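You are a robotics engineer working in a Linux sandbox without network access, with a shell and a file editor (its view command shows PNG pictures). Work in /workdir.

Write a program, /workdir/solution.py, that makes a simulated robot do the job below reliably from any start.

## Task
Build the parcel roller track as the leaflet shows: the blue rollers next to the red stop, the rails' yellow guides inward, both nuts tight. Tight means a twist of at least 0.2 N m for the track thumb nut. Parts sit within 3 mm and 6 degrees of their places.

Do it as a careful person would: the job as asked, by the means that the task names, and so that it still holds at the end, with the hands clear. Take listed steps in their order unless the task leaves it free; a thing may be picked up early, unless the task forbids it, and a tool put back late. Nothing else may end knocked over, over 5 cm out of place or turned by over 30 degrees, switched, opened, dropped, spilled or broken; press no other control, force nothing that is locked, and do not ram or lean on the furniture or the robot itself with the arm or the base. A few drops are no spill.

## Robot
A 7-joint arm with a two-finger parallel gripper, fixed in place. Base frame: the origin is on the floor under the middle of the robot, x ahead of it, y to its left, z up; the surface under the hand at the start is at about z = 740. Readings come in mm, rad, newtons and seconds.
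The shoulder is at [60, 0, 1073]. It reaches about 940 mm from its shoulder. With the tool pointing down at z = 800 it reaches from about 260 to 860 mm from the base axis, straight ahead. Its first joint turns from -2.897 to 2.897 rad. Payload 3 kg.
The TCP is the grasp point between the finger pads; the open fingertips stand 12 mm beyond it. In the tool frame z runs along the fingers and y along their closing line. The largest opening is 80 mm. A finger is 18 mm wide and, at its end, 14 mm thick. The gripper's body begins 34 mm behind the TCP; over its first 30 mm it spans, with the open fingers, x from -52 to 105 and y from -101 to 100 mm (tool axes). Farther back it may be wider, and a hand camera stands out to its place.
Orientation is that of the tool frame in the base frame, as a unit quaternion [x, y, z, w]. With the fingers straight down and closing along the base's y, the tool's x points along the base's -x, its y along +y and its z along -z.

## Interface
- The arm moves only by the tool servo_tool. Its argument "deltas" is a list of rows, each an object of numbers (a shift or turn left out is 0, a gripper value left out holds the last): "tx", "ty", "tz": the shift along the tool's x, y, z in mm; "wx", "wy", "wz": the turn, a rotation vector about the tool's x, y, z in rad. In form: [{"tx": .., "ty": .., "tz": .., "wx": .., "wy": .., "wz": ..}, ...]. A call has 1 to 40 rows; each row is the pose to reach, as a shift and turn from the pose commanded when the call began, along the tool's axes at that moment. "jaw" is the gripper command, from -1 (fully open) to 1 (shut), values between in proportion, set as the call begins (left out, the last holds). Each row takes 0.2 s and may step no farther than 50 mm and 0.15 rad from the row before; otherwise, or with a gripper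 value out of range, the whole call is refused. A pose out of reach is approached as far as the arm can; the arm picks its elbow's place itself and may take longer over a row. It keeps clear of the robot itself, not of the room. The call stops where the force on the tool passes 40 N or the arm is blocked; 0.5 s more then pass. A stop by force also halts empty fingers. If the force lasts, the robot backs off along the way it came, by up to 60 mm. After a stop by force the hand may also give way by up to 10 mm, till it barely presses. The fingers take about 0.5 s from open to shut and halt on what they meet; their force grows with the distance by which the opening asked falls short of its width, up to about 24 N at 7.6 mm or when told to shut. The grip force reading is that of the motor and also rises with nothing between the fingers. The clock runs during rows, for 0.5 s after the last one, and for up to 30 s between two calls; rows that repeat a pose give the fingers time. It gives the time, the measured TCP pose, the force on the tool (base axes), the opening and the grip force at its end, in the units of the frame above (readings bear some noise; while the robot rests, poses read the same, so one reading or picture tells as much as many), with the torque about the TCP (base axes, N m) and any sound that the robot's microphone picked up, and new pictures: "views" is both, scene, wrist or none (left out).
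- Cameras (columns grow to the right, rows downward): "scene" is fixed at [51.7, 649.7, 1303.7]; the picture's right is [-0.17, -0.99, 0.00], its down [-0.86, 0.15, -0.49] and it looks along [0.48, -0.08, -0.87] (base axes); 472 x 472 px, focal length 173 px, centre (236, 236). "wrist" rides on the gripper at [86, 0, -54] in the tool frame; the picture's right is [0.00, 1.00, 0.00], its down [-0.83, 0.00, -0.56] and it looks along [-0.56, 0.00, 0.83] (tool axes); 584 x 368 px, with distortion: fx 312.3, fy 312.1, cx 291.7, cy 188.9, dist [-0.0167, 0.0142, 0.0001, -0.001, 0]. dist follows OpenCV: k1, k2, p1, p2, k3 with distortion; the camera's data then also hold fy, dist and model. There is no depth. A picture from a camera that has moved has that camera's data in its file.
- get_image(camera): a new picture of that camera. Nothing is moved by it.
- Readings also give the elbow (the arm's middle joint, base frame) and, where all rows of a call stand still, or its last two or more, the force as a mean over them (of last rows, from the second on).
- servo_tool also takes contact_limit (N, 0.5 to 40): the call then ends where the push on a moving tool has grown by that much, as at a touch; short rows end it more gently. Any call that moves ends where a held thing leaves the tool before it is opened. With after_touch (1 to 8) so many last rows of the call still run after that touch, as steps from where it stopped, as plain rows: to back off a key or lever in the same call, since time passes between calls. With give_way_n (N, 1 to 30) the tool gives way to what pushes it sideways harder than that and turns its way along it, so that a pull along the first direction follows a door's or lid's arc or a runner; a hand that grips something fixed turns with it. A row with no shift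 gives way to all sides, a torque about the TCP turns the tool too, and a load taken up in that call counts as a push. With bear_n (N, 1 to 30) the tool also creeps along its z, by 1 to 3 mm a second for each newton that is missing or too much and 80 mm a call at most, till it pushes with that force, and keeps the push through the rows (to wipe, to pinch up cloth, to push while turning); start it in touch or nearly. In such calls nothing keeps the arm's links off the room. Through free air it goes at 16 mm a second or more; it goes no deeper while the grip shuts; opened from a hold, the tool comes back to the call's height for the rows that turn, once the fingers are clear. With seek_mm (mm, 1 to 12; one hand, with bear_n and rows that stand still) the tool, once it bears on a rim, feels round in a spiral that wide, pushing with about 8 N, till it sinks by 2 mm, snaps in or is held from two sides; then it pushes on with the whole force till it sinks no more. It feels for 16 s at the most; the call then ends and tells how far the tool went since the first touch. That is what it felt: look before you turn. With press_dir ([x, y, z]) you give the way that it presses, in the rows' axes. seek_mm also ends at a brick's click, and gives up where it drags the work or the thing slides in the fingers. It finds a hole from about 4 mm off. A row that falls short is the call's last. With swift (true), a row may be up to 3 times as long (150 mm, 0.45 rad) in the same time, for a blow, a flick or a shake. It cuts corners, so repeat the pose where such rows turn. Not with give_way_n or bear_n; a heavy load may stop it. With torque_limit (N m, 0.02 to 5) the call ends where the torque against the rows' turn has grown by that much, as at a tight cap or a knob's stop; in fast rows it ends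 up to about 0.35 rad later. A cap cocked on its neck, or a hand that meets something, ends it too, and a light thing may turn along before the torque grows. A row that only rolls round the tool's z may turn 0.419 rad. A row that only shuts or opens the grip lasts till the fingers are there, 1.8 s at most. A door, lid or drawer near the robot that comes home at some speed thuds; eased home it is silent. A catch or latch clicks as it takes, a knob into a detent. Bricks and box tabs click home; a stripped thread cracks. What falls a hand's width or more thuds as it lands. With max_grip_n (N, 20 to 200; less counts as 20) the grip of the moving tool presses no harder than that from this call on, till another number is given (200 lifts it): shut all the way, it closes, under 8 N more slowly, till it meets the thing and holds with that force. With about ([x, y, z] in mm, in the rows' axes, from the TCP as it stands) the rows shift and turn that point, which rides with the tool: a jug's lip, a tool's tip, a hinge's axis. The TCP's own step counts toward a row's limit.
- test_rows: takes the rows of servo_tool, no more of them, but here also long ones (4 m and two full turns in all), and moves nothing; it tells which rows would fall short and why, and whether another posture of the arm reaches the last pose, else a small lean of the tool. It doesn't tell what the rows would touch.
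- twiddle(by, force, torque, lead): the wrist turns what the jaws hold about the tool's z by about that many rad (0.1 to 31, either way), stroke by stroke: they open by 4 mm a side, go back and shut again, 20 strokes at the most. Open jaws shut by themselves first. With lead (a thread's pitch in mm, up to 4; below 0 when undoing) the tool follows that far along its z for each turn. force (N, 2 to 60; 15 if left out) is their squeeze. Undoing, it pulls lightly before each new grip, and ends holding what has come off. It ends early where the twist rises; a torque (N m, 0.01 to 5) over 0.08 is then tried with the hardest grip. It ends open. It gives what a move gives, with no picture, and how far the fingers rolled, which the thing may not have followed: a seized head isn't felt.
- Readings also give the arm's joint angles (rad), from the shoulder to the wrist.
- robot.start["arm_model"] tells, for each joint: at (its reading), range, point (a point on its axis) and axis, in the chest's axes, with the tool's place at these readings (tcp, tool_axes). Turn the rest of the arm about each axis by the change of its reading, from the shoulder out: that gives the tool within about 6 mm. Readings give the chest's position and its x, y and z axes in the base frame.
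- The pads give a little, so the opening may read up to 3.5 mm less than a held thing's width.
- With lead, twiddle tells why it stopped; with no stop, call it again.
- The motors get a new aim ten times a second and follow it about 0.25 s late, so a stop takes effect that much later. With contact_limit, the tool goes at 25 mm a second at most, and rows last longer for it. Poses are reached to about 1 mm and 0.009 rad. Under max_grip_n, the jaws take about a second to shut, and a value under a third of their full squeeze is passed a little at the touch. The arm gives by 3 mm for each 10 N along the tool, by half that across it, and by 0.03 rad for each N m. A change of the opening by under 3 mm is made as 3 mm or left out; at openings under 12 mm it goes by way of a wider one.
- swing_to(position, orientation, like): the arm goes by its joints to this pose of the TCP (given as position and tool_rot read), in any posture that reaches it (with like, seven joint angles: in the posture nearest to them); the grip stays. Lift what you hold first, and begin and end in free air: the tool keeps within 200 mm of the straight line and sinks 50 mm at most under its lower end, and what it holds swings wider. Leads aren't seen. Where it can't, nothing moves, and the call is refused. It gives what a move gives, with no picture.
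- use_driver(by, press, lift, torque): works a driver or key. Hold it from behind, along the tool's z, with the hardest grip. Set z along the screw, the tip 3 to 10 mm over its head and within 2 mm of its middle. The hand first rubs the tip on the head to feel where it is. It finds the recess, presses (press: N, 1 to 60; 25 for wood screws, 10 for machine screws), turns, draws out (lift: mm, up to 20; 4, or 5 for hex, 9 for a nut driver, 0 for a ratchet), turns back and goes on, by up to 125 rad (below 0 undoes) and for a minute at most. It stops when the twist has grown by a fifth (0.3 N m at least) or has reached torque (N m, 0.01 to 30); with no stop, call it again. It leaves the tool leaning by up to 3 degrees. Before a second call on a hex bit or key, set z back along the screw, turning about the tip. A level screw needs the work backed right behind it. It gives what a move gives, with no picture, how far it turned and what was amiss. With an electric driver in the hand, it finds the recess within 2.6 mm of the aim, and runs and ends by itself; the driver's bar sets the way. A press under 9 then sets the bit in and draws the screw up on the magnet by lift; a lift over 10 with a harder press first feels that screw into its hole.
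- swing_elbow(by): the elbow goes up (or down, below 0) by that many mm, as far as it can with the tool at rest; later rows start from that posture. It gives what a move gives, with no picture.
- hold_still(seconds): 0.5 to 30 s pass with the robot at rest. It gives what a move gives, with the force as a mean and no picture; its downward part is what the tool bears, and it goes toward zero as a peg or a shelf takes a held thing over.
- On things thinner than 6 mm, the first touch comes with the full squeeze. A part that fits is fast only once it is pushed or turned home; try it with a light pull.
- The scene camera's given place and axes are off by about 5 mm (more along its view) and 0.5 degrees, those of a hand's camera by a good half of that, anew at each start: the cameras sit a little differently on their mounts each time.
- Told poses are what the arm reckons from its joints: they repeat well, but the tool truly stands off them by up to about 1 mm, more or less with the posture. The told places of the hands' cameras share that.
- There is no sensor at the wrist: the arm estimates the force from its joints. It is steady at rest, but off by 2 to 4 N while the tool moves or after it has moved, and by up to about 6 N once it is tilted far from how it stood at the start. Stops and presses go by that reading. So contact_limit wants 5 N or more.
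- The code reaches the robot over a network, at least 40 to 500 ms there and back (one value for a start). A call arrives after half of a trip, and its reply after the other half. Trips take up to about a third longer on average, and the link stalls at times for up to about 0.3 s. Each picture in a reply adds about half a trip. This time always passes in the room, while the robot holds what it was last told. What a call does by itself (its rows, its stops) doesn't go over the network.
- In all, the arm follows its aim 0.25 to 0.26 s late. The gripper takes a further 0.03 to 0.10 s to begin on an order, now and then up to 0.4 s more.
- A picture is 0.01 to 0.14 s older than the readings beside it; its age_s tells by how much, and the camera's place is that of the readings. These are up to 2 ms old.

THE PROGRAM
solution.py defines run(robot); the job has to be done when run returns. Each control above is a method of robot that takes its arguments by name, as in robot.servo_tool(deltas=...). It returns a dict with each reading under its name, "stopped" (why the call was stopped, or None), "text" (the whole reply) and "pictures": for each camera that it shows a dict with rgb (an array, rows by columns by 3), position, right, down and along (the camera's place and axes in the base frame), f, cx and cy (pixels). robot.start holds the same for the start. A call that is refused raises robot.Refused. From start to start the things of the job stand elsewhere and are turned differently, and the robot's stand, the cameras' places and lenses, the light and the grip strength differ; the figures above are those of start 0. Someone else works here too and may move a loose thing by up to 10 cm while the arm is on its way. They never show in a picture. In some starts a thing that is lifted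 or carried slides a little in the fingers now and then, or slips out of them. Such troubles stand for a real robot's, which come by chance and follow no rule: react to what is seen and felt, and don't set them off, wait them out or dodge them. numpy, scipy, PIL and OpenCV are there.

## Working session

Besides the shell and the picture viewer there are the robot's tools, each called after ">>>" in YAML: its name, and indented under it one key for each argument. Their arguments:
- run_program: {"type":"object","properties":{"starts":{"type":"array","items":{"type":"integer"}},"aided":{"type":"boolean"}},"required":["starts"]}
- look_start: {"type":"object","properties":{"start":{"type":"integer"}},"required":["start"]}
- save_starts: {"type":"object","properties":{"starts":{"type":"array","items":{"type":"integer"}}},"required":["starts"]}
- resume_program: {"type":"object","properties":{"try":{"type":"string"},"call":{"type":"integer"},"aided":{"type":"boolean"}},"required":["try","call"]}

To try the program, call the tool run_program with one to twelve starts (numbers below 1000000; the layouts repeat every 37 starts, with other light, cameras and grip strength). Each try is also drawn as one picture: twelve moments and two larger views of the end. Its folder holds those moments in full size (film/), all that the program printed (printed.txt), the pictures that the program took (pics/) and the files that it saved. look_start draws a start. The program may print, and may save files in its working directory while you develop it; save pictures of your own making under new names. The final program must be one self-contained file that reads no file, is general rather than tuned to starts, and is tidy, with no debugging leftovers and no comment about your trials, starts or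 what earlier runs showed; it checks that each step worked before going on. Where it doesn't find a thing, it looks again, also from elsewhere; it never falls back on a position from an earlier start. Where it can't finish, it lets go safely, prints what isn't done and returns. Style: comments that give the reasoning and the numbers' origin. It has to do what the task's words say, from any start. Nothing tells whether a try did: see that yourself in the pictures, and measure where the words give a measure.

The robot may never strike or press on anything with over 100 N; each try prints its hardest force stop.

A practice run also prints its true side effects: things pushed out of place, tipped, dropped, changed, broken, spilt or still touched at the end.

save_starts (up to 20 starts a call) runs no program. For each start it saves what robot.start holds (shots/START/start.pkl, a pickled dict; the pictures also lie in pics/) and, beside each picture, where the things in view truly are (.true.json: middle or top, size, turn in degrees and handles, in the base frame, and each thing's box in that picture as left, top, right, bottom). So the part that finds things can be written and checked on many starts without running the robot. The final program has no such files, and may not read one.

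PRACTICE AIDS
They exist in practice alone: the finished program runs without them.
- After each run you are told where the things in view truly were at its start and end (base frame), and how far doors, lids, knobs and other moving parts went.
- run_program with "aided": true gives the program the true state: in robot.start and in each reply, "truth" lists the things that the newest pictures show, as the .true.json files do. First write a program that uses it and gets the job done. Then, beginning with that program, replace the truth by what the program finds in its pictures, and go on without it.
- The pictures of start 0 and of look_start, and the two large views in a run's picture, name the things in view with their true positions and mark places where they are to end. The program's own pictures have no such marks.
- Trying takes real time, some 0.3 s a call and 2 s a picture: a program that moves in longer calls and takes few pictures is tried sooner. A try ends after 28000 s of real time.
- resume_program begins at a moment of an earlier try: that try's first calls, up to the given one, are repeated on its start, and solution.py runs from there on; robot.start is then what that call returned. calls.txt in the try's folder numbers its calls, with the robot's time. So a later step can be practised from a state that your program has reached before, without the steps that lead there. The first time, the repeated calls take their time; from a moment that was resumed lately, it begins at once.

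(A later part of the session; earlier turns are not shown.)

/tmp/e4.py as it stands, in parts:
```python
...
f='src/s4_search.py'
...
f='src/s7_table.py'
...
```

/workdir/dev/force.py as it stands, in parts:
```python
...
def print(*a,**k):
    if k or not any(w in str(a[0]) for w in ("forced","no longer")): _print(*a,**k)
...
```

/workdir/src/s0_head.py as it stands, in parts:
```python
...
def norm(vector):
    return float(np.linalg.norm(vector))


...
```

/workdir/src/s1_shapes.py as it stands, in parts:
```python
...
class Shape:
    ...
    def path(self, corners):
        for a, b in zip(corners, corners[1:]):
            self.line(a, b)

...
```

```bash
cd /workdir; ls runs/033_start9846 runs/033_start9846/pics | head -20; ls runs/033_start9846/pics | tail -8; cat > tmp/v1.py <<'E'
import cv2,glob,sys,numpy as np,os
ims=[]
for r in sorted(glob.glob(f'/workdir/runs/{sys.argv[1]}_*')):
    p=sorted(glob.glob(r+'/pics/*wrist.png'))
    im=cv2.imread(p[int(sys.argv[2])]); cv2.putText(im,os.path.basename(r)[9:],(5,20),0,0.7,(0,255,255),2); ims.append(im)
while len(ims)%3: ims.append(np.zeros_like(ims[0]))
cv2.imwrite('/workdir/tmp/m.png',np.vstack([np.hstack(ims[i:i+3]) for i in range(0,len(ims),3)]))
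E
python tmp/v1.py 033 -2
```

```text
runs/033_start9846:
calls.txt
film
film.png
pics
printed.txt
solution.py

runs/033_start9846/pics:
000_scene.json
000_scene.png
000_wrist.json
000_wrist.png
001_wrist.json
001_wrist.png
002_wrist.json
002_wrist.png
004_wrist.json
004_wrist.png
005_wrist.json
361_wrist.json
361_wrist.png
362_wrist.json
362_wrist.png
363_wrist.json
363_wrist.png
364_wrist.json
364_wrist.png
```

View /workdir/tmp/m.png

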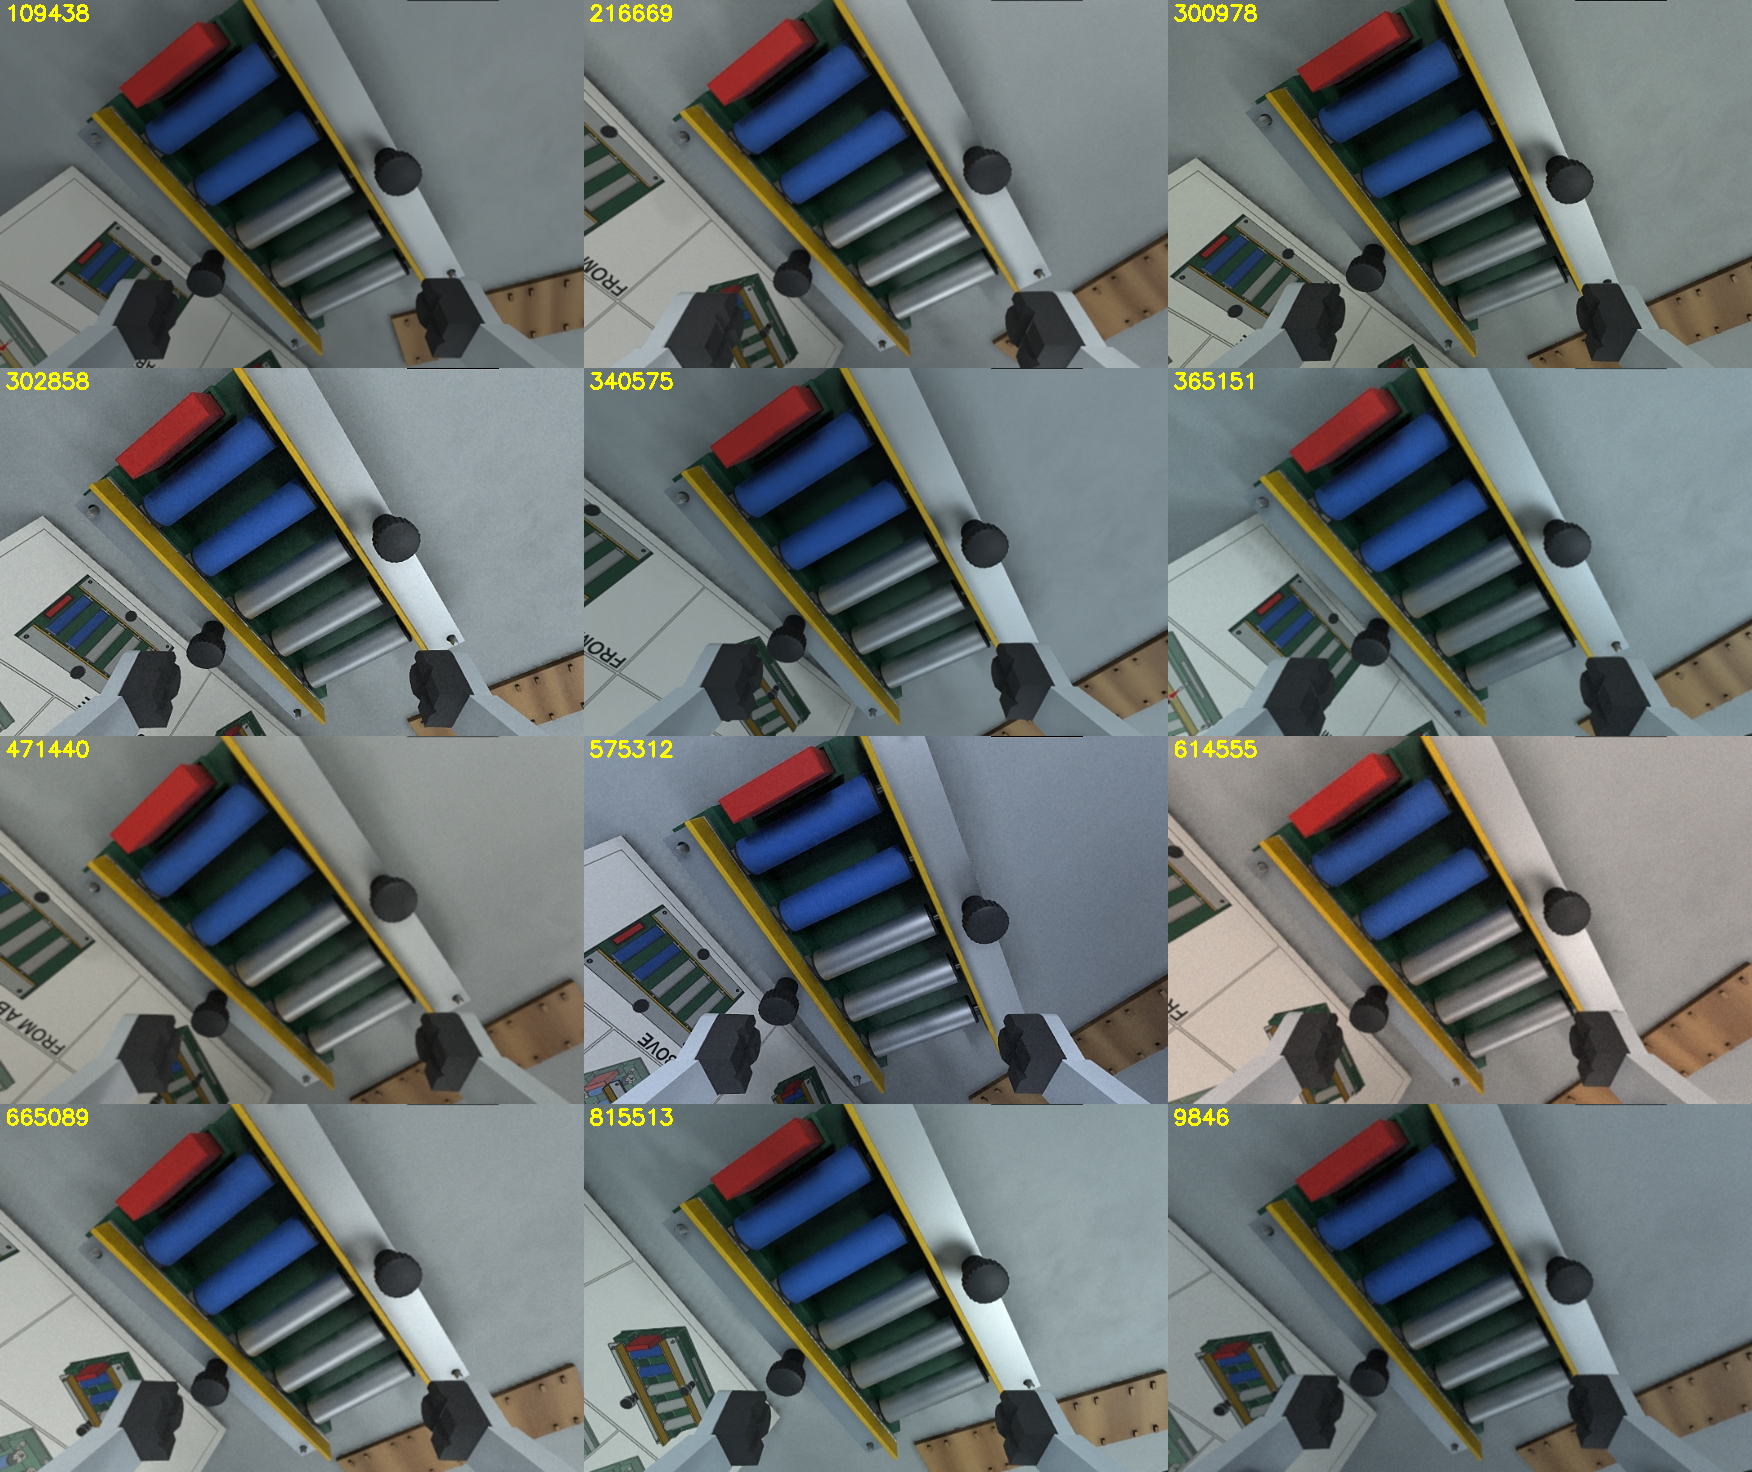

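```bash
cd /workdir; ls runs/033_start9846/film | head -5; grep -l "middle" -r runs/033_start9846 | head -3; grep -h "twiddle" runs/032*/log.txt | grep -o "torque asked for\|at about [0-9.]* N m" | sort | uniq -c
cat > tmp/v2.py <<'E'
import numpy as np
# true end poses as listed: frame (x,y,deg); steel; blue; rails; stop; nuts; blocks
D={
815513:((326,597,-44),[(326,598),(291,632),(255,666)],[(363,563),(399,528)],[(277,546),(377,649)],[(420,508)],[(271,539),(382,655)],[(334,678),(370,643),(406,609),(299,712)]),
471440:((357,606,-39),[(358,607),(319,637),(280,669)],[(396,575)],[(313,551),(402,663)],[(458,525)],[(408,668),(307,544)],[(436,624),(320,719),(359,687),(398,656)]),
614555:((366,627,-45),[(365,627),(330,663),(295,698)],[(401,592)],[(315,575),(417,678)],[],[(309,570),(422,684)],[(340,743),(411,673),(446,637),(376,707)]),
302858:((378,611,-43),[(378,611),(341,645),(304,678)],[(414,578),(451,543)],[(330,558),(427,663)],[(472,523)],[(323,552),(432,670)],[(348,725),(458,624),(384,692),(421,658)]),
216669:((377,613,-44),[(306,682),(377,613),(341,648)],[(414,578),(449,544)],[(328,561),(427,665)],[(471,523)],[(322,555),(433,671)],[(386,693),(422,659),(458,624),(350,728)]),
300978:((370,595,-49),[(370,595),(336,633),(305,670)],[(403,557),(435,519)],[(315,547),(424,641)],[(455,497)],[(309,542),(430,647)],[(386,674),(451,599),(353,712),(418,637)]),
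575312:((383,606,-52),[(383,606),(352,645),(322,685)],[(413,566)],[(327,562),(440,650)],[],[(446,655),(320,557)],[(402,685),(372,724),(433,646),(464,606)]),
340575:((377,599,-47),[(377,599),(344,635),(309,671)],[(411,563)],[(326,549),(430,648)],[],[(319,544),(436,653)],[(390,679),(458,606),(424,642),(356,715)]),
109438:((700,150,-93),[(701,151),(704,201),(707,249)],[(698,101),(695,50)],[(628,155),(773,146)],[(693,21)],[(621,155),(780,146)],[(764,147),(762,97),(767,197),(770,246)]),
665089:((341,586,-40),[(342,587),(303,618),(265,650)],[(380,555)],[(296,530),(387,642)],[],[(393,647),(290,524)],[(306,699),(344,667),(421,603),(383,635)]),
365151:((696,182,-92),[(696,182),(698,232),(700,281)],[(694,131)],[(624,184),(768,179)],[(691,52)],[(776,179),(616,185)],[(761,229),(760,179),(763,279),(757,129)]),
9846:((313,595,-43),[(313,595),(276,629),(239,663)],[(349,562),(387,528)],[(361,649),(264,543)],[(408,507)],[(367,654),(258,536)],[(356,643),(393,608),(283,710),(319,676)])}
S=[[(0,0),(-50,0),(-100,0)],[(50,0),(100,0)],[(0,72),(0,-72)],[(129.5,0)],[(0,80),(0,-80)],[(x,y) for x in range(-100,101,50) for y in (-64,64)]]
for s,(f,*g) in D.items():
    a=np.radians(f[2]); R=np.array([[np.cos(a),-np.sin(a)],[np.sin(a),np.cos(a)]])
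    print(s,[round(max([np.linalg.norm(np.array(k)-(np.array(p)-f[:2])@R,axis=1).min() for p in ps],default=0),1) for ps,k in zip(g,S)])
E
python tmp/v2.py
```

```text
00_0s.png
01_51s.png
02_87s.png
03_117s.png
04_149s.png
runs/033_start9846/solution.py
      1 at about 0.34 N m
      1 at about 0.38 N m
      1 at about 0.43 N m
      4 at about 0.44 N m
      1 at about 0.46 N m
      1 at about 0.48 N m
     17 torque asked for
815513 [np.float64(1.0), np.float64(1.3), np.float64(1.3), np.float64(1.3), np.float64(0.7), np.float64(0.8)]
471440 [np.float64(1.4), np.float64(0.5), np.float64(1.6), np.float64(0.6), np.float64(0.7), np.float64(0.8)]
614555 [np.float64(1.0), np.float64(0.5), np.float64(1.1), 0, np.float64(0.7), np.float64(0.8)]
302858 [np.float64(1.5), np.float64(1.2), np.float64(1.2), np.float64(0.8), np.float64(0.7), np.float64(1.1)]
216669 [np.float64(1.0), np.float64(1.1), np.float64(1.0), np.float64(0.8), np.float64(0.7), np.float64(0.9)]
300978 [np.float64(1.2), np.float64(0.8), np.float64(1.3), np.float64(0.3), np.float64(0.8), np.float64(0.9)]
575312 [np.float64(0.6), np.float64(1.0), np.float64(0.8), 0, np.float64(0.3), np.float64(0.7)]
340575 [np.float64(1.2), np.float64(0.6), np.float64(1.9), 0, np.float64(0.7), np.float64(0.9)]
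109438 [np.float64(2.0), np.float64(1.1), np.float64(1.2), np.float64(0.4), np.float64(1.2), np.float64(1.0)]
665089 [np.float64(1.4), np.float64(1.3), np.float64(1.5), 0, np.float64(0.8), np.float64(0.9)]
365151 [np.float64(1.1), np.float64(1.1), np.float64(0.5), np.float64(0.8), np.float64(0.2), np.float64(1.5)]
9846 [np.float64(0.9), np.float64(1.5), np.float64(1.7), np.float64(0.4), np.float64(0.7), np.float64(1.4)]
```

>>> run_program:
  starts: [355062,695073,855757,379083,928851,617461,237659,502989,514844,727251,350508,523699]

```text
start 355062: the program ran to its end; ended at 943 s after 313 calls; force stops 0; side effects: none; picture: runs/034_start355062/film.png
truly, at the start (base frame, mm): track frame middle [372.0, 603.0, 769.0], turned -57.0 degrees; bearing block middle [331.0, 268.0, 751.0], turned -21.0 degrees; bearing block middle [301.0, 304.0, 751.0], turned -71.0 degrees; bearing block middle [505.0, 231.0, 751.0], turned -74.0 degrees; bearing block middle [368.0, 303.0, 751.0], turned -63.0 degrees; bearing block middle [328.0, 357.0, 751.0], turned -78.0 degrees; bearing block middle [400.0, 329.0, 751.0], turned -45.0 degrees; bearing block middle [484.0, 383.0, 751.0], turned -43.0 degrees; bearing block middle [441.0, 370.0, 751.0], turned -27.0 degrees; bearing block middle [477.0, 322.0, 751.0], turned -70.0 degrees; bearing block middle [465.0, 437.0, 751.0], turned -54.0 degrees; steel roller middle [62.0, 737.0, 759.0], turned 31.0 degrees; steel roller middle [110.0, 765.0, 759.0], turned 31.0 degrees; steel roller middle [206.0, 822.0, 759.0], turned 31.0 degrees; blue brake roller middle [13.0, 708.0, 759.0], turned 31.0 degrees; blue brake roller middle [158.0, 794.0, 759.0], turned 31.0 degrees
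truly, at the end (base frame, mm): track frame middle [372.0, 603.0, 769.0], turned -57.0 degrees; bearing block middle [425.0, 638.0, 771.0], turned -57.0 degrees; bearing block middle [398.0, 680.0, 771.0], turned -56.0 degrees; bearing block middle [453.0, 596.0, 771.0], turned -57.0 degrees; bearing block middle [371.0, 721.0, 771.0], turned -57.0 degrees; steel roller middle [372.0, 603.0, 777.0], turned -57.0 degrees; steel roller middle [345.0, 644.0, 777.0], turned -57.0 degrees; steel roller middle [316.0, 685.0, 777.0], turned -57.0 degrees; blue brake roller middle [399.0, 561.0, 777.0], turned -57.0 degrees; guide rail middle [432.0, 642.0, 793.0], turned -57.0 degrees; guide rail middle [311.0, 562.0, 793.0], turned 123.0 degrees; track thumb nut middle [305.0, 559.0, 802.0], turned -75.0 degrees; track thumb nut middle [439.0, 647.0, 802.0], turned -116.0 degrees; ribbed board middle [110.0, 765.0, 745.0], turned -59.0 degrees; track leaflet middle [514.0, 827.0, 873.0], turned -49.0 degrees
The track is built and both nuts are tight.

start 695073: the program ran to its end; ended at 1118 s after 355 calls; force stops 0; side effects: none; picture: runs/034_start695073/film.png
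truly, at the start (base frame, mm): track frame middle [367.0, 619.0, 769.0], turned -53.0 degrees; bearing block middle [247.0, 346.0, 751.0], turned -39.0 degrees; bearing block middle [337.0, 270.0, 751.0], turned -6.0 degrees; bearing block middle [322.0, 333.0, 751.0], turned -51.0 degrees; bearing block middle [375.0, 311.0, 751.0], turned -69.0 degrees; bearing block middle [448.0, 246.0, 751.0], turned -53.0 degrees; bearing block middle [254.0, 383.0, 751.0], turned -39.0 degrees; bearing block middle [513.0, 417.0, 751.0], turned -59.0 degrees; bearing block middle [504.0, 482.0, 751.0], turned -30.0 degrees; bearing block middle [463.0, 407.0, 751.0], turned -29.0 degrees; steel roller middle [67.0, 720.0, 759.0], turned 46.0 degrees; steel roller middle [106.0, 760.0, 759.0], turned 46.0 degrees; steel roller middle [183.0, 841.0, 759.0], turned 46.0 degrees; blue brake roller middle [28.0, 680.0, 759.0], turned 46.0 degrees; blue brake roller middle [144.0, 801.0, 759.0], turned 46.0 degrees; guide rail middle [136.0, 495.0, 751.0], turned -47.0 degrees
truly, at the end (base frame, mm): track frame middle [367.0, 619.0, 769.0], turned -53.0 degrees; bearing block middle [448.0, 618.0, 771.0], turned -52.0 degrees; bearing block middle [418.0, 658.0, 771.0], turned -53.0 degrees; bearing block middle [358.0, 738.0, 771.0], turned 127.0 degrees; bearing block middle [387.0, 698.0, 771.0], turned -52.0 degrees; steel roller middle [367.0, 620.0, 777.0], turned -53.0 degrees; steel roller middle [337.0, 660.0, 777.0], turned -52.0 degrees; steel roller middle [306.0, 698.0, 777.0], turned -53.0 degrees; blue brake roller middle [398.0, 580.0, 777.0], turned -53.0 degrees; guide rail middle [423.0, 663.0, 793.0], turned -53.0 degrees; guide rail middle [310.0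, 576.0, 793.0], turned 127.0 degrees; track thumb nut middle [303.0, 571.0, 802.0], turned -75.0 degrees; track thumb nut middle [430.0, 668.0, 802.0], turned -99.0 degrees; ribbed board middle [107.0, 762.0, 745.0], turned -44.0 degrees; track leaflet middle [587.0, 767.0, 873.0], turned -45.0 degrees
steel roller at -50: the part slipped out of the fingers
red stop: the part slipped out of the fingers
far rail: the part slipped out of the fingers
The track is built and both nuts are tight.

start 855757: the program ran to its end; ended at 1079 s after 308 calls; force stops 0; side effects: none; picture: runs/034_start855757/film.png
truly, at the start (base frame, mm): track frame middle [351.0, 572.0, 769.0], turned -40.0 degrees; bearing block middle [315.0, 271.0, 751.0], turned -53.0 degrees; bearing block middle [344.0, 291.0, 751.0], turned -68.0 degrees; bearing block middle [394.0, 238.0, 751.0], turned -35.0 degrees; bearing block middle [372.0, 362.0, 751.0], turned -54.0 degrees; bearing block middle [417.0, 335.0, 751.0], turned -47.0 degrees; bearing block middle [547.0, 290.0, 751.0], turned -10.0 degrees; bearing block middle [426.0, 369.0, 751.0], turned -61.0 degrees; bearing block middle [453.0, 302.0, 751.0], turned -31.0 degrees; bearing block middle [501.0, 280.0, 751.0], turned -24.0 degrees; bearing block middle [462.0, 428.0, 751.0], turned -42.0 degrees; steel roller middle [113.0, 739.0, 759.0], turned 40.0 degrees; steel roller middle [156.0, 774.0, 759.0], turned 40.0 degrees; steel roller middle [243.0, 846.0, 759.0], turned 40.0 degrees; blue brake roller middle [70.0, 703.0, 759.0], turned 40.0 degrees; blue brake roller middle [199.0, 810.0, 759.0], turned 40.0 degrees
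truly, at the end (base frame, mm): track frame middle [351.0, 572.0, 769.0], turned -40.0 degrees; bearing block middle [430.0, 588.0, 771.0], turned -40.0 degrees; bearing block middle [354.0, 653.0, 771.0], turned -40.0 degrees; bearing block middle [316.0, 686.0, 771.0], turned -40.0 degrees; bearing block middle [392.0, 621.0, 771.0], turned -40.0 degrees; steel roller middle [351.0, 572.0, 777.0], turned -41.0 degrees; steel roller middle [313.0, 605.0, 777.0], turned -40.0 degrees; steel roller middle [275.0, 637.0, 777.0], turned 140.0 degrees; blue brake roller middle [389.0, 540.0, 777.0], turned -40.0 degrees; guide rail middle [304.0, 518.0, 793.0], turned 140.0 degrees; guide rail middle [398.0, 626.0, 793.0], turned -40.0 degrees; track thumb nut middle [299.0, 511.0, 802.0], turned -146.0 degrees; track thumb nut middle [403.0, 633.0, 802.0], turned -72.0 degrees; ribbed board middle [154.0, 773.0, 745.0], turned -50.0 degrees; track leaflet middle [461.0, 849.0, 873.0], turned -46.0 degrees
block at -100 in the far wall: the part slipped out of the fingers
The track is built and both nuts are tight.

start 379083: the program ran to its end; ended at 958 s after 318 calls; force stops 0; side effects: none; picture: runs/034_start379083/film.png
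truly, at the start (base frame, mm): track frame middle [374.0, 603.0, 769.0], turned -47.0 degrees; bearing block middle [506.0, 249.0, 751.0], turned -48.0 degrees; bearing block middle [374.0, 377.0, 751.0], turned -61.0 degrees; bearing block middle [379.0, 250.0, 751.0], turned -60.0 degrees; bearing block middle [436.0, 287.0, 751.0], turned -35.0 degrees; bearing block middle [424.0, 402.0, 751.0], turned -62.0 degrees; bearing block middle [447.0, 337.0, 751.0], turned -47.0 degrees; bearing block middle [461.0, 447.0, 751.0], turned -22.0 degrees; steel roller middle [33.0, 668.0, 759.0], turned 32.0 degrees; steel roller middle [81.0, 697.0, 759.0], turned 32.0 degrees; steel roller middle [176.0, 756.0, 759.0], turned 32.0 degrees; blue brake roller middle [-14.0, 638.0, 759.0], turned 32.0 degrees; blue brake roller middle [129.0, 727.0, 759.0], turned 32.0 degrees; guide rail middle [212.0, 403.0, 751.0], turned -52.0 degrees; guide rail middle [244.0, 517.0, 751.0], turned -41.0 degrees; red end stop middle [550.0, 350.0, 771.0], turned 35.0 degrees
truly, at the end (base frame, mm): track frame middle [374.0, 603.0, 769.0], turned -47.0 degrees; bearing block middle [455.0, 610.0, 771.0], turned -47.0 degrees; bearing block middle [420.0, 647.0, 771.0], turned -47.0 degrees; bearing block middle [387.0, 683.0, 771.0], turned -47.0 degrees; bearing block middle [353.0, 720.0, 771.0], turned 133.0 degrees; steel roller middle [373.0, 603.0, 777.0], turned -47.0 degrees; steel roller middle [340.0, 639.0, 777.0], turned -47.0 degrees; steel roller middle [306.0, 676.0, 777.0], turned -47.0 degrees; blue brake roller middle [407.0, 565.0, 777.0], turned -47.0 degrees; blue brake roller middle [442.0, 530.0, 777.0], turned -47.0 degrees; guide rail middle [321.0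, 554.0, 793.0], turned 133.0 degrees; guide rail middle [427.0, 652.0, 793.0], turned -47.0 degrees; red end stop middle [462.0, 509.0, 777.0], turned -47.0 degrees; track thumb nut middle [315.0, 549.0, 802.0], turned -24.0 degrees; track thumb nut middle [432.0, 658.0, 802.0], turned -71.0 degrees; track leaflet middle [536.0, 792.0, 873.0], turned -46.0 degrees
The track is built and both nuts are tight.

start 928851: the program ran to its end; ended at 1186 s after 368 calls; force stops 0; side effects: none; picture: runs/034_start928851/film.png
truly, at the start (base frame, mm): track frame middle [348.0, 604.0, 769.0], turned -53.0 degrees; bearing block middle [346.0, 315.0, 751.0], turned -62.0 degrees; bearing block middle [389.0, 266.0, 751.0], turned -62.0 degrees; bearing block middle [397.0, 203.0, 751.0], turned -56.0 degrees; bearing block middle [373.0, 343.0, 751.0], turned -68.0 degrees; bearing block middle [393.0, 307.0, 751.0], turned -41.0 degrees; bearing block middle [454.0, 288.0, 751.0], turned -42.0 degrees; bearing block middle [520.0, 414.0, 751.0], turned -56.0 degrees; bearing block middle [399.0, 383.0, 751.0], turned -80.0 degrees; bearing block middle [448.0, 352.0, 751.0], turned -32.0 degrees; bearing block middle [457.0, 400.0, 751.0], turned -37.0 degrees; steel roller middle [22.0, 697.0, 759.0], turned 42.0 degrees; steel roller middle [64.0, 735.0, 759.0], turned 42.0 degrees; steel roller middle [147.0, 810.0, 759.0], turned 42.0 degrees; blue brake roller middle [-19.0, 659.0, 759.0], turned 42.0 degrees; blue brake roller middle [105.0, 772.0, 759.0], turned 42.0 degrees
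truly, at the end (base frame, mm): track frame middle [348.0, 604.0, 769.0], turned -54.0 degrees; bearing block middle [399.0, 642.0, 771.0], turned -54.0 degrees; bearing block middle [429.0, 602.0, 771.0], turned -54.0 degrees; bearing block middle [369.0, 682.0, 771.0], turned -53.0 degrees; bearing block middle [340.0, 722.0, 771.0], turned -53.0 degrees; steel roller middle [347.0, 604.0, 777.0], turned -54.0 degrees; steel roller middle [318.0, 645.0, 777.0], turned -53.0 degrees; steel roller middle [288.0, 684.0, 777.0], turned -53.0 degrees; blue brake roller middle [377.0, 564.0, 777.0], turned -54.0 degrees; guide rail middle [290.0, 561.0, 793.0], turned 126.0 degrees; guide rail middle [406.0, 647.0, 793.0], turned -54.0 degrees; track thumb nut middle [412.0, 651.0, 802.0], turned -91.0 degrees; track thumb nut middle [283.0, 556.0, 802.0], turned -73.0 degrees; track leaflet middle [528.0, 792.0, 873.0], turned -45.0 degrees; ribbed board middle [64.0, 735.0, 745.0], turned -48.0 degrees
block at 50 in the far wall: the part slipped out of the fingers
block at 0 in the near wall: the part slipped out of the fingers
near nut: the part slipped out of the fingers
The track is built and both nuts are tight.

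start 617461: the program ran to its end; ended at 984 s after 339 calls; force stops 0; side effects: none; picture: runs/034_start617461/film.png
truly, at the start (base frame, mm): track frame middle [337.0, 590.0, 769.0], turned -43.0 degrees; bearing block middle [276.0, 327.0, 751.0], turned -13.0 degrees; bearing block middle [326.0, 314.0, 751.0], turned -31.0 degrees; bearing block middle [552.0, 270.0, 751.0], turned -40.0 degrees; bearing block middle [350.0, 337.0, 751.0], turned -66.0 degrees; bearing block middle [394.0, 325.0, 751.0], turned -52.0 degrees; bearing block middle [522.0, 248.0, 751.0], turned -42.0 degrees; bearing block middle [400.0, 378.0, 751.0], turned -52.0 degrees; bearing block middle [516.0, 447.0, 751.0], turned -65.0 degrees; bearing block middle [478.0, 321.0, 751.0], turned -37.0 degrees; bearing block middle [478.0, 436.0, 751.0], turned -68.0 degrees; steel roller middle [15.0, 678.0, 759.0], turned 33.0 degrees; steel roller middle [62.0, 709.0, 759.0], turned 33.0 degrees; steel roller middle [157.0, 769.0, 759.0], turned 33.0 degrees; blue brake roller middle [-32.0, 648.0, 759.0], turned 33.0 degrees; blue brake roller middle [110.0, 739.0, 759.0], turned 33.0 degrees
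truly, at the end (base frame, mm): track frame middle [337.0, 590.0, 769.0], turned -43.0 degrees; bearing block middle [381.0, 636.0, 771.0], turned -42.0 degrees; bearing block middle [344.0, 670.0, 771.0], turned -43.0 degrees; bearing block middle [417.0, 602.0, 771.0], turned -43.0 degrees; bearing block middle [308.0, 705.0, 771.0], turned -43.0 degrees; steel roller middle [337.0, 590.0, 777.0], turned -43.0 degrees; steel roller middle [300.0, 624.0, 777.0], turned -43.0 degrees; steel roller middle [264.0, 657.0, 777.0], turned -43.0 degrees; blue brake roller middle [373.0, 556.0, 777.0], turned -43.0 degrees; guide rail middle [385.0, 642.0, 793.0], turned -43.0 degrees; guide rail middle [288.0, 537.0, 793.0], turned 137.0 degrees; track thumb nut middle [392.0, 648.0, 802.0], turned -80.0 degrees; track thumb nut middle [282.0, 531.0, 802.0], turned -76.0 degrees; track leaflet middle [445.0, 810.0, 873.0], turned -41.0 degrees; ribbed board middle [64.0, 710.0, 745.0], turned -58.0 degrees
The track is built and both nuts are tight.

start 237659: the program ran to its end; ended at 950 s after 305 calls; force stops 0; side effects: none; picture: runs/034_start237659/film.png
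truly, at the start (base frame, mm): track frame middle [373.0, 576.0, 769.0], turned -46.0 degrees; bearing block middle [447.0, 215.0, 751.0], turned -75.0 degrees; bearing block middle [453.0, 261.0, 751.0], turned -42.0 degrees; bearing block middle [479.0, 338.0, 751.0], turned -59.0 degrees; bearing block middle [561.0, 425.0, 751.0], turned -56.0 degrees; bearing block middle [461.0, 389.0, 751.0], turned -39.0 degrees; steel roller middle [28.0, 677.0, 759.0], turned 22.0 degrees; steel roller middle [80.0, 698.0, 759.0], turned 22.0 degrees; steel roller middle [184.0, 739.0, 759.0], turned 22.0 degrees; blue brake roller middle [-24.0, 657.0, 759.0], turned 22.0 degrees; blue brake roller middle [132.0, 718.0, 759.0], turned 22.0 degrees; guide rail middle [216.0, 407.0, 751.0], turned -52.0 degrees; guide rail middle [238.0, 504.0, 751.0], turned -45.0 degrees; red end stop middle [633.0, 446.0, 771.0], turned 41.0 degrees; track thumb nut middle [524.0, 467.0, 756.0], turned -66.0 degrees; track thumb nut middle [508.0, 361.0, 756.0], turned -44.0 degrees
truly, at the end (base frame, mm): track frame middle [373.0, 576.0, 769.0], turned -46.0 degrees; bearing block middle [349.0, 692.0, 771.0], turned -46.0 degrees; bearing block middle [453.0, 584.0, 771.0], turned -46.0 degrees; bearing block middle [419.0, 620.0, 771.0], turned -46.0 degrees; bearing block middle [384.0, 656.0, 771.0], turned -46.0 degrees; steel roller middle [373.0, 576.0, 777.0], turned -46.0 degrees; steel roller middle [338.0, 611.0, 777.0], turned -46.0 degrees; steel roller middle [304.0, 647.0, 777.0], turned -46.0 degrees; blue brake roller middle [407.0, 539.0, 777.0], turned -46.0 degrees; guide rail middle [321.0, 526.0, 793.0], turned 134.0 degrees; guide rail middle [425.0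, 626.0, 793.0], turned -46.0 degrees; track thumb nut middle [315.0, 520.0, 802.0], turned -32.0 degrees; track thumb nut middle [430.0, 631.0, 802.0], turned -71.0 degrees; track leaflet middle [491.0, 792.0, 873.0], turned -49.0 degrees; ribbed board middle [80.0, 698.0, 745.0], turned -69.0 degrees
The track is built and both nuts are tight.

start 502989: the program ran to its end; ended at 1347 s after 376 calls; force stops 0; side effects: none; picture: runs/034_start502989/film.png
truly, at the start (base frame, mm): track frame middle [370.0, 595.0, 769.0], turned -56.0 degrees; bearing block middle [358.0, 304.0, 751.0], turned -63.0 degrees; bearing block middle [506.0, 250.0, 751.0], turned -61.0 degrees; bearing block middle [472.0, 201.0, 751.0], turned -73.0 degrees; bearing block middle [373.0, 338.0, 751.0], turned -51.0 degrees; bearing block middle [375.0, 248.0, 751.0], turned -32.0 degrees; bearing block middle [392.0, 205.0, 751.0], turned -59.0 degrees; bearing block middle [542.0, 421.0, 751.0], turned -45.0 degrees; bearing block middle [488.0, 307.0, 751.0], turned -72.0 degrees; bearing block middle [437.0, 399.0, 751.0], turned -44.0 degrees; steel roller middle [116.0, 723.0, 759.0], turned 55.0 degrees; steel roller middle [148.0, 769.0, 759.0], turned 55.0 degrees; steel roller middle [212.0, 860.0, 759.0], turned 55.0 degrees; blue brake roller middle [84.0, 677.0, 759.0], turned 55.0 degrees; blue brake roller middle [180.0, 814.0, 759.0], turned 55.0 degrees; guide rail middle [171.0, 469.0, 751.0], turned -42.0 degrees
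truly, at the end (base frame, mm): track frame middle [367.0, 593.0, 769.0], turned -57.0 degrees; bearing block middle [448.0, 587.0, 771.0], turned -57.0 degrees; bearing block middle [421.0, 629.0, 771.0], turned -57.0 degrees; bearing block middle [393.0, 670.0, 771.0], turned -57.0 degrees; bearing block middle [366.0, 712.0, 771.0], turned 123.0 degrees; steel roller middle [368.0, 593.0, 777.0], turned -57.0 degrees; steel roller middle [340.0, 636.0, 777.0], turned -57.0 degrees; steel roller middle [312.0, 677.0, 777.0], turned 123.0 degrees; blue brake roller middle [394.0, 552.0, 777.0], turned -57.0 degrees; blue brake roller middle [423.0, 510.0, 777.0], turned -57.0 degrees; guide rail middle [428.0, 634.0, 793.0], turned -57.0 degrees; guide rail middle [307.0, 554.0, 793.0], turned 123.0 degrees; red end stop middle [439.0, 485.0, 777.0], turned 124.0 degrees; track thumb nut middle [301.0, 549.0, 802.0], turned -92.0 degrees; track thumb nut middle [434.0, 637.0, 802.0], turned -80.0 degrees; ribbed board middle [149.0, 769.0, 745.0], turned -35.0 degrees
block at -50 in the far wall: the part slipped out of the fingers
block at 50 in the far wall: the part slipped out of the fingers
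block at 0 in the near wall: things are no longer where they were
The track is built and both nuts are tight.

start 514844: the program ran to its end; ended at 1099 s after 332 calls; force stops 0; side effects: none; picture: runs/034_start514844/film.png
truly, at the start (base frame, mm): track frame middle [355.0, 565.0, 769.0], turned -48.0 degrees; bearing block middle [322.0, 313.0, 751.0], turned -24.0 degrees; bearing block middle [358.0, 267.0, 751.0], turned -31.0 degrees; bearing block middle [392.0, 208.0, 751.0], turned -24.0 degrees; bearing block middle [375.0, 336.0, 751.0], turned -52.0 degrees; bearing block middle [404.0, 278.0, 751.0], turned -22.0 degrees; bearing block middle [537.0, 248.0, 751.0], turned -76.0 degrees; bearing block middle [425.0, 358.0, 751.0], turned -36.0 degrees; bearing block middle [472.0, 337.0, 751.0], turned -57.0 degrees; bearing block middle [579.0, 366.0, 751.0], turned -23.0 degrees; bearing block middle [446.0, 410.0, 751.0], turned -35.0 degrees; steel roller middle [73.0, 750.0, 759.0], turned 17.0 degrees; steel roller middle [127.0, 766.0, 759.0], turned 17.0 degrees; steel roller middle [234.0, 799.0, 759.0], turned 17.0 degrees; blue brake roller middle [20.0, 733.0, 759.0], turned 17.0 degrees; blue brake roller middle [180.0, 782.0, 759.0], turned 17.0 degrees
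truly, at the end (base frame, mm): track frame middle [355.0, 565.0, 769.0], turned -48.0 degrees; bearing block middle [337.0, 682.0, 771.0], turned -48.0 degrees; bearing block middle [436.0, 570.0, 771.0], turned -49.0 degrees; bearing block middle [403.0, 607.0, 771.0], turned -48.0 degrees; bearing block middle [370.0, 645.0, 771.0], turned -48.0 degrees; steel roller middle [354.0, 565.0, 777.0], turned -48.0 degrees; steel roller middle [322.0, 603.0, 777.0], turned -48.0 degrees; steel roller middle [289.0, 639.0, 777.0], turned -48.0 degrees; blue brake roller middle [388.0, 527.0, 777.0], turned -48.0 degrees; guide rail middle [302.0, 517.0, 793.0], turned 131.0 degrees; guide rail middle [409.0, 613.0, 793.0], turned -48.0 degrees; track thumb nut middle [415.0, 618.0, 802.0], turned -26.0 degrees; track thumb nut middle [295.0, 512.0, 802.0], turned -136.0 degrees; track leaflet middle [562.0, 743.0, 873.0], turned -43.0 degrees; ribbed board middle [127.0, 766.0, 745.0], turned -73.0 degrees
block at -100 in the far wall: the part slipped out of the fingers
The track is built and both nuts are tight.

start 727251: the program ran to its end; ended at 1054 s after 323 calls; force stops 0; side effects: none; picture: runs/034_start727251/film.png
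truly, at the start (base frame, mm): track frame middle [677.0, 177.0, 769.0], turned -76.0 degrees; bearing block middle [463.0, -44.0, 751.0], turned -70.0 degrees; bearing block middle [425.0, -59.0, 751.0], turned -112.0 degrees; bearing block middle [407.0, 104.0, 751.0], turned -95.0 degrees; bearing block middle [470.0, -118.0, 751.0], turned -82.0 degrees; bearing block middle [502.0, -75.0, 751.0], turned -101.0 degrees; bearing block middle [509.0, -7.0, 751.0], turned -99.0 degrees; bearing block middle [664.0, -34.0, 751.0], turned -116.0 degrees; bearing block middle [582.0, -81.0, 751.0], turned -72.0 degrees; bearing block middle [635.0, -74.0, 751.0], turned -99.0 degrees; steel roller middle [598.0, 482.0, 759.0], turned 2.0 degrees; steel roller middle [654.0, 484.0, 759.0], turned 2.0 degrees; steel roller middle [766.0, 488.0, 759.0], turned 2.0 degrees; blue brake roller middle [542.0, 480.0, 759.0], turned 2.0 degrees; blue brake roller middle [710.0, 486.0, 759.0], turned 2.0 degrees; guide rail middle [451.0, 150.0, 751.0], turned -90.0 degrees
truly, at the end (base frame, mm): track frame middle [677.0, 177.0, 769.0], turned -76.0 degrees; bearing block middle [751.0, 144.0, 771.0], turned -76.0 degrees; bearing block middle [739.0, 192.0, 771.0], turned -76.0 degrees; bearing block middle [727.0, 240.0, 771.0], turned -76.0 degrees; bearing block middle [715.0, 290.0, 771.0], turned -76.0 degrees; steel roller middle [678.0, 177.0, 777.0], turned -76.0 degrees; steel roller middle [665.0, 225.0, 777.0], turned -76.0 degrees; steel roller middle [652.0, 274.0, 777.0], turned 104.0 degrees; blue brake roller middle [689.0, 128.0, 777.0], turned -76.0 degrees; blue brake roller middle [701.0, 80.0, 777.0], turned -76.0 degrees; guide rail middle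 [607.0, 160.0, 793.0], turned 104.0 degrees; guide rail middle [747.0, 195.0, 793.0], turned -76.0 degrees; red end stop middle [709.0, 51.0, 777.0], turned 104.0 degrees; track thumb nut middle [599.0, 157.0, 802.0], turned -46.0 degrees; track thumb nut middle [755.0, 196.0, 802.0], turned -134.0 degrees; track leaflet middle [955.0, 153.0, 873.0], turned -89.0 degrees
The track is built and both nuts are tight.

start 350508: the program ran to its end; ended at 1071 s after 317 calls; force stops 0; side effects: none; picture: runs/034_start350508/film.png
truly, at the start (base frame, mm): track frame middle [349.0, 575.0, 769.0], turned -48.0 degrees; bearing block middle [413.0, 242.0, 751.0], turned -8.0 degrees; bearing block middle [521.0, 432.0, 751.0], turned -23.0 degrees; bearing block middle [594.0, 391.0, 751.0], turned -17.0 degrees; bearing block middle [420.0, 361.0, 751.0], turned -18.0 degrees; steel roller middle [29.0, 681.0, 759.0], turned 33.0 degrees; steel roller middle [77.0, 711.0, 759.0], turned 33.0 degrees; steel roller middle [171.0, 772.0, 759.0], turned 33.0 degrees; blue brake roller middle [-18.0, 651.0, 759.0], turned 33.0 degrees; blue brake roller middle [124.0, 741.0, 759.0], turned 33.0 degrees; guide rail middle [179.0, 466.0, 751.0], turned -42.0 degrees; guide rail middle [243.0, 483.0, 751.0], turned -45.0 degrees; red end stop middle [518.0, 378.0, 771.0], turned 31.0 degrees; track thumb nut middle [568.0, 460.0, 756.0], turned -61.0 degrees; track thumb nut middle [653.0, 521.0, 756.0], turned -30.0 degrees; hand scanner middle [564.0, 140.0, 751.0], turned -43.0 degrees
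truly, at the end (base frame, mm): track frame middle [349.0, 575.0, 769.0], turned -48.0 degrees; bearing block middle [430.0, 580.0, 771.0], turned -48.0 degrees; bearing block middle [363.0, 656.0, 771.0], turned -48.0 degrees; bearing block middle [396.0, 618.0, 771.0], turned -49.0 degrees; bearing block middle [331.0, 693.0, 771.0], turned 132.0 degrees; steel roller middle [349.0, 575.0, 777.0], turned -49.0 degrees; steel roller middle [315.0, 613.0, 777.0], turned -48.0 degrees; steel roller middle [282.0, 650.0, 777.0], turned -49.0 degrees; blue brake roller middle [382.0, 538.0, 777.0], turned -49.0 degrees; guide rail middle [295.0, 527.0, 793.0], turned 131.0 degrees; guide rail middle [402.0, 622.0, 793.0], turned -48.0 degrees; track thumb nut middle [409.0, 628.0, 802.0], turned -81.0 degrees; track thumb nut middle [289.0, 522.0, 802.0], turned -68.0 degrees; ribbed board middle [76.0, 711.0, 745.0], turned -57.0 degrees; track leaflet middle [459.0, 851.0, 873.0], turned -50.0 degrees
block at 0 in the far wall: things are no longer where they were
The track is built and both nuts are tight.

start 523699: the program ran to its end; ended at 1141 s after 320 calls; force stops 0; side effects: none; picture: runs/034_start523699/film.png
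truly, at the start (base frame, mm): track frame middle [355.0, 606.0, 769.0], turned -59.0 degrees; bearing block middle [511.0, 256.0, 751.0], turned -70.0 degrees; bearing block middle [391.0, 358.0, 751.0], turned -33.0 degrees; bearing block middle [411.0, 313.0, 751.0], turned -62.0 degrees; bearing block middle [414.0, 213.0, 751.0], turned -30.0 degrees; bearing block middle [425.0, 367.0, 751.0], turned -43.0 degrees; bearing block middle [457.0, 321.0, 751.0], turned -48.0 degrees; bearing block middle [577.0, 389.0, 751.0], turned -62.0 degrees; bearing block middle [434.0, 410.0, 751.0], turned -42.0 degrees; steel roller middle [99.0, 757.0, 759.0], turned 32.0 degrees; steel roller middle [146.0, 786.0, 759.0], turned 32.0 degrees; steel roller middle [242.0, 845.0, 759.0], turned 32.0 degrees; blue brake roller middle [51.0, 727.0, 759.0], turned 32.0 degrees; blue brake roller middle [194.0, 816.0, 759.0], turned 32.0 degrees; guide rail middle [201.0, 424.0, 751.0], turned -42.0 degrees; guide rail middle [239.0, 471.0, 751.0], turned -45.0 degrees
truly, at the end (base frame, mm): track frame middle [353.0, 605.0, 769.0], turned -59.0 degrees; bearing block middle [382.0, 680.0, 771.0], turned -59.0 degrees; bearing block middle [434.0, 595.0, 771.0], turned -59.0 degrees; bearing block middle [408.0, 638.0, 771.0], turned -59.0 degrees; bearing block middle [356.0, 723.0, 771.0], turned 121.0 degrees; steel roller middle [353.0, 604.0, 777.0], turned -59.0 degrees; steel roller middle [327.0, 648.0, 777.0], turned -59.0 degrees; steel roller middle [302.0, 691.0, 777.0], turned -59.0 degrees; blue brake roller middle [379.0, 562.0, 777.0], turned -59.0 degrees; guide rail middle [291.0, 567.0, 793.0], turned 121.0 degrees; guide rail middle [414.0,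 641.0, 793.0], turned -59.0 degrees; track thumb nut middle [284.0, 564.0, 802.0], turned -111.0 degrees; track thumb nut middle [422.0, 646.0, 802.0], turned -89.0 degrees; ribbed board middle [145.0, 786.0, 745.0], turned -58.0 degrees; track leaflet middle [574.0, 767.0, 873.0], turned -48.0 degrees
The track is built and both nuts are tight.
```

```bash
cd /workdir; python tmp/v1.py 034 -2; cmp solution.py dev/final_v1.py && echo same
```

```text
same
```

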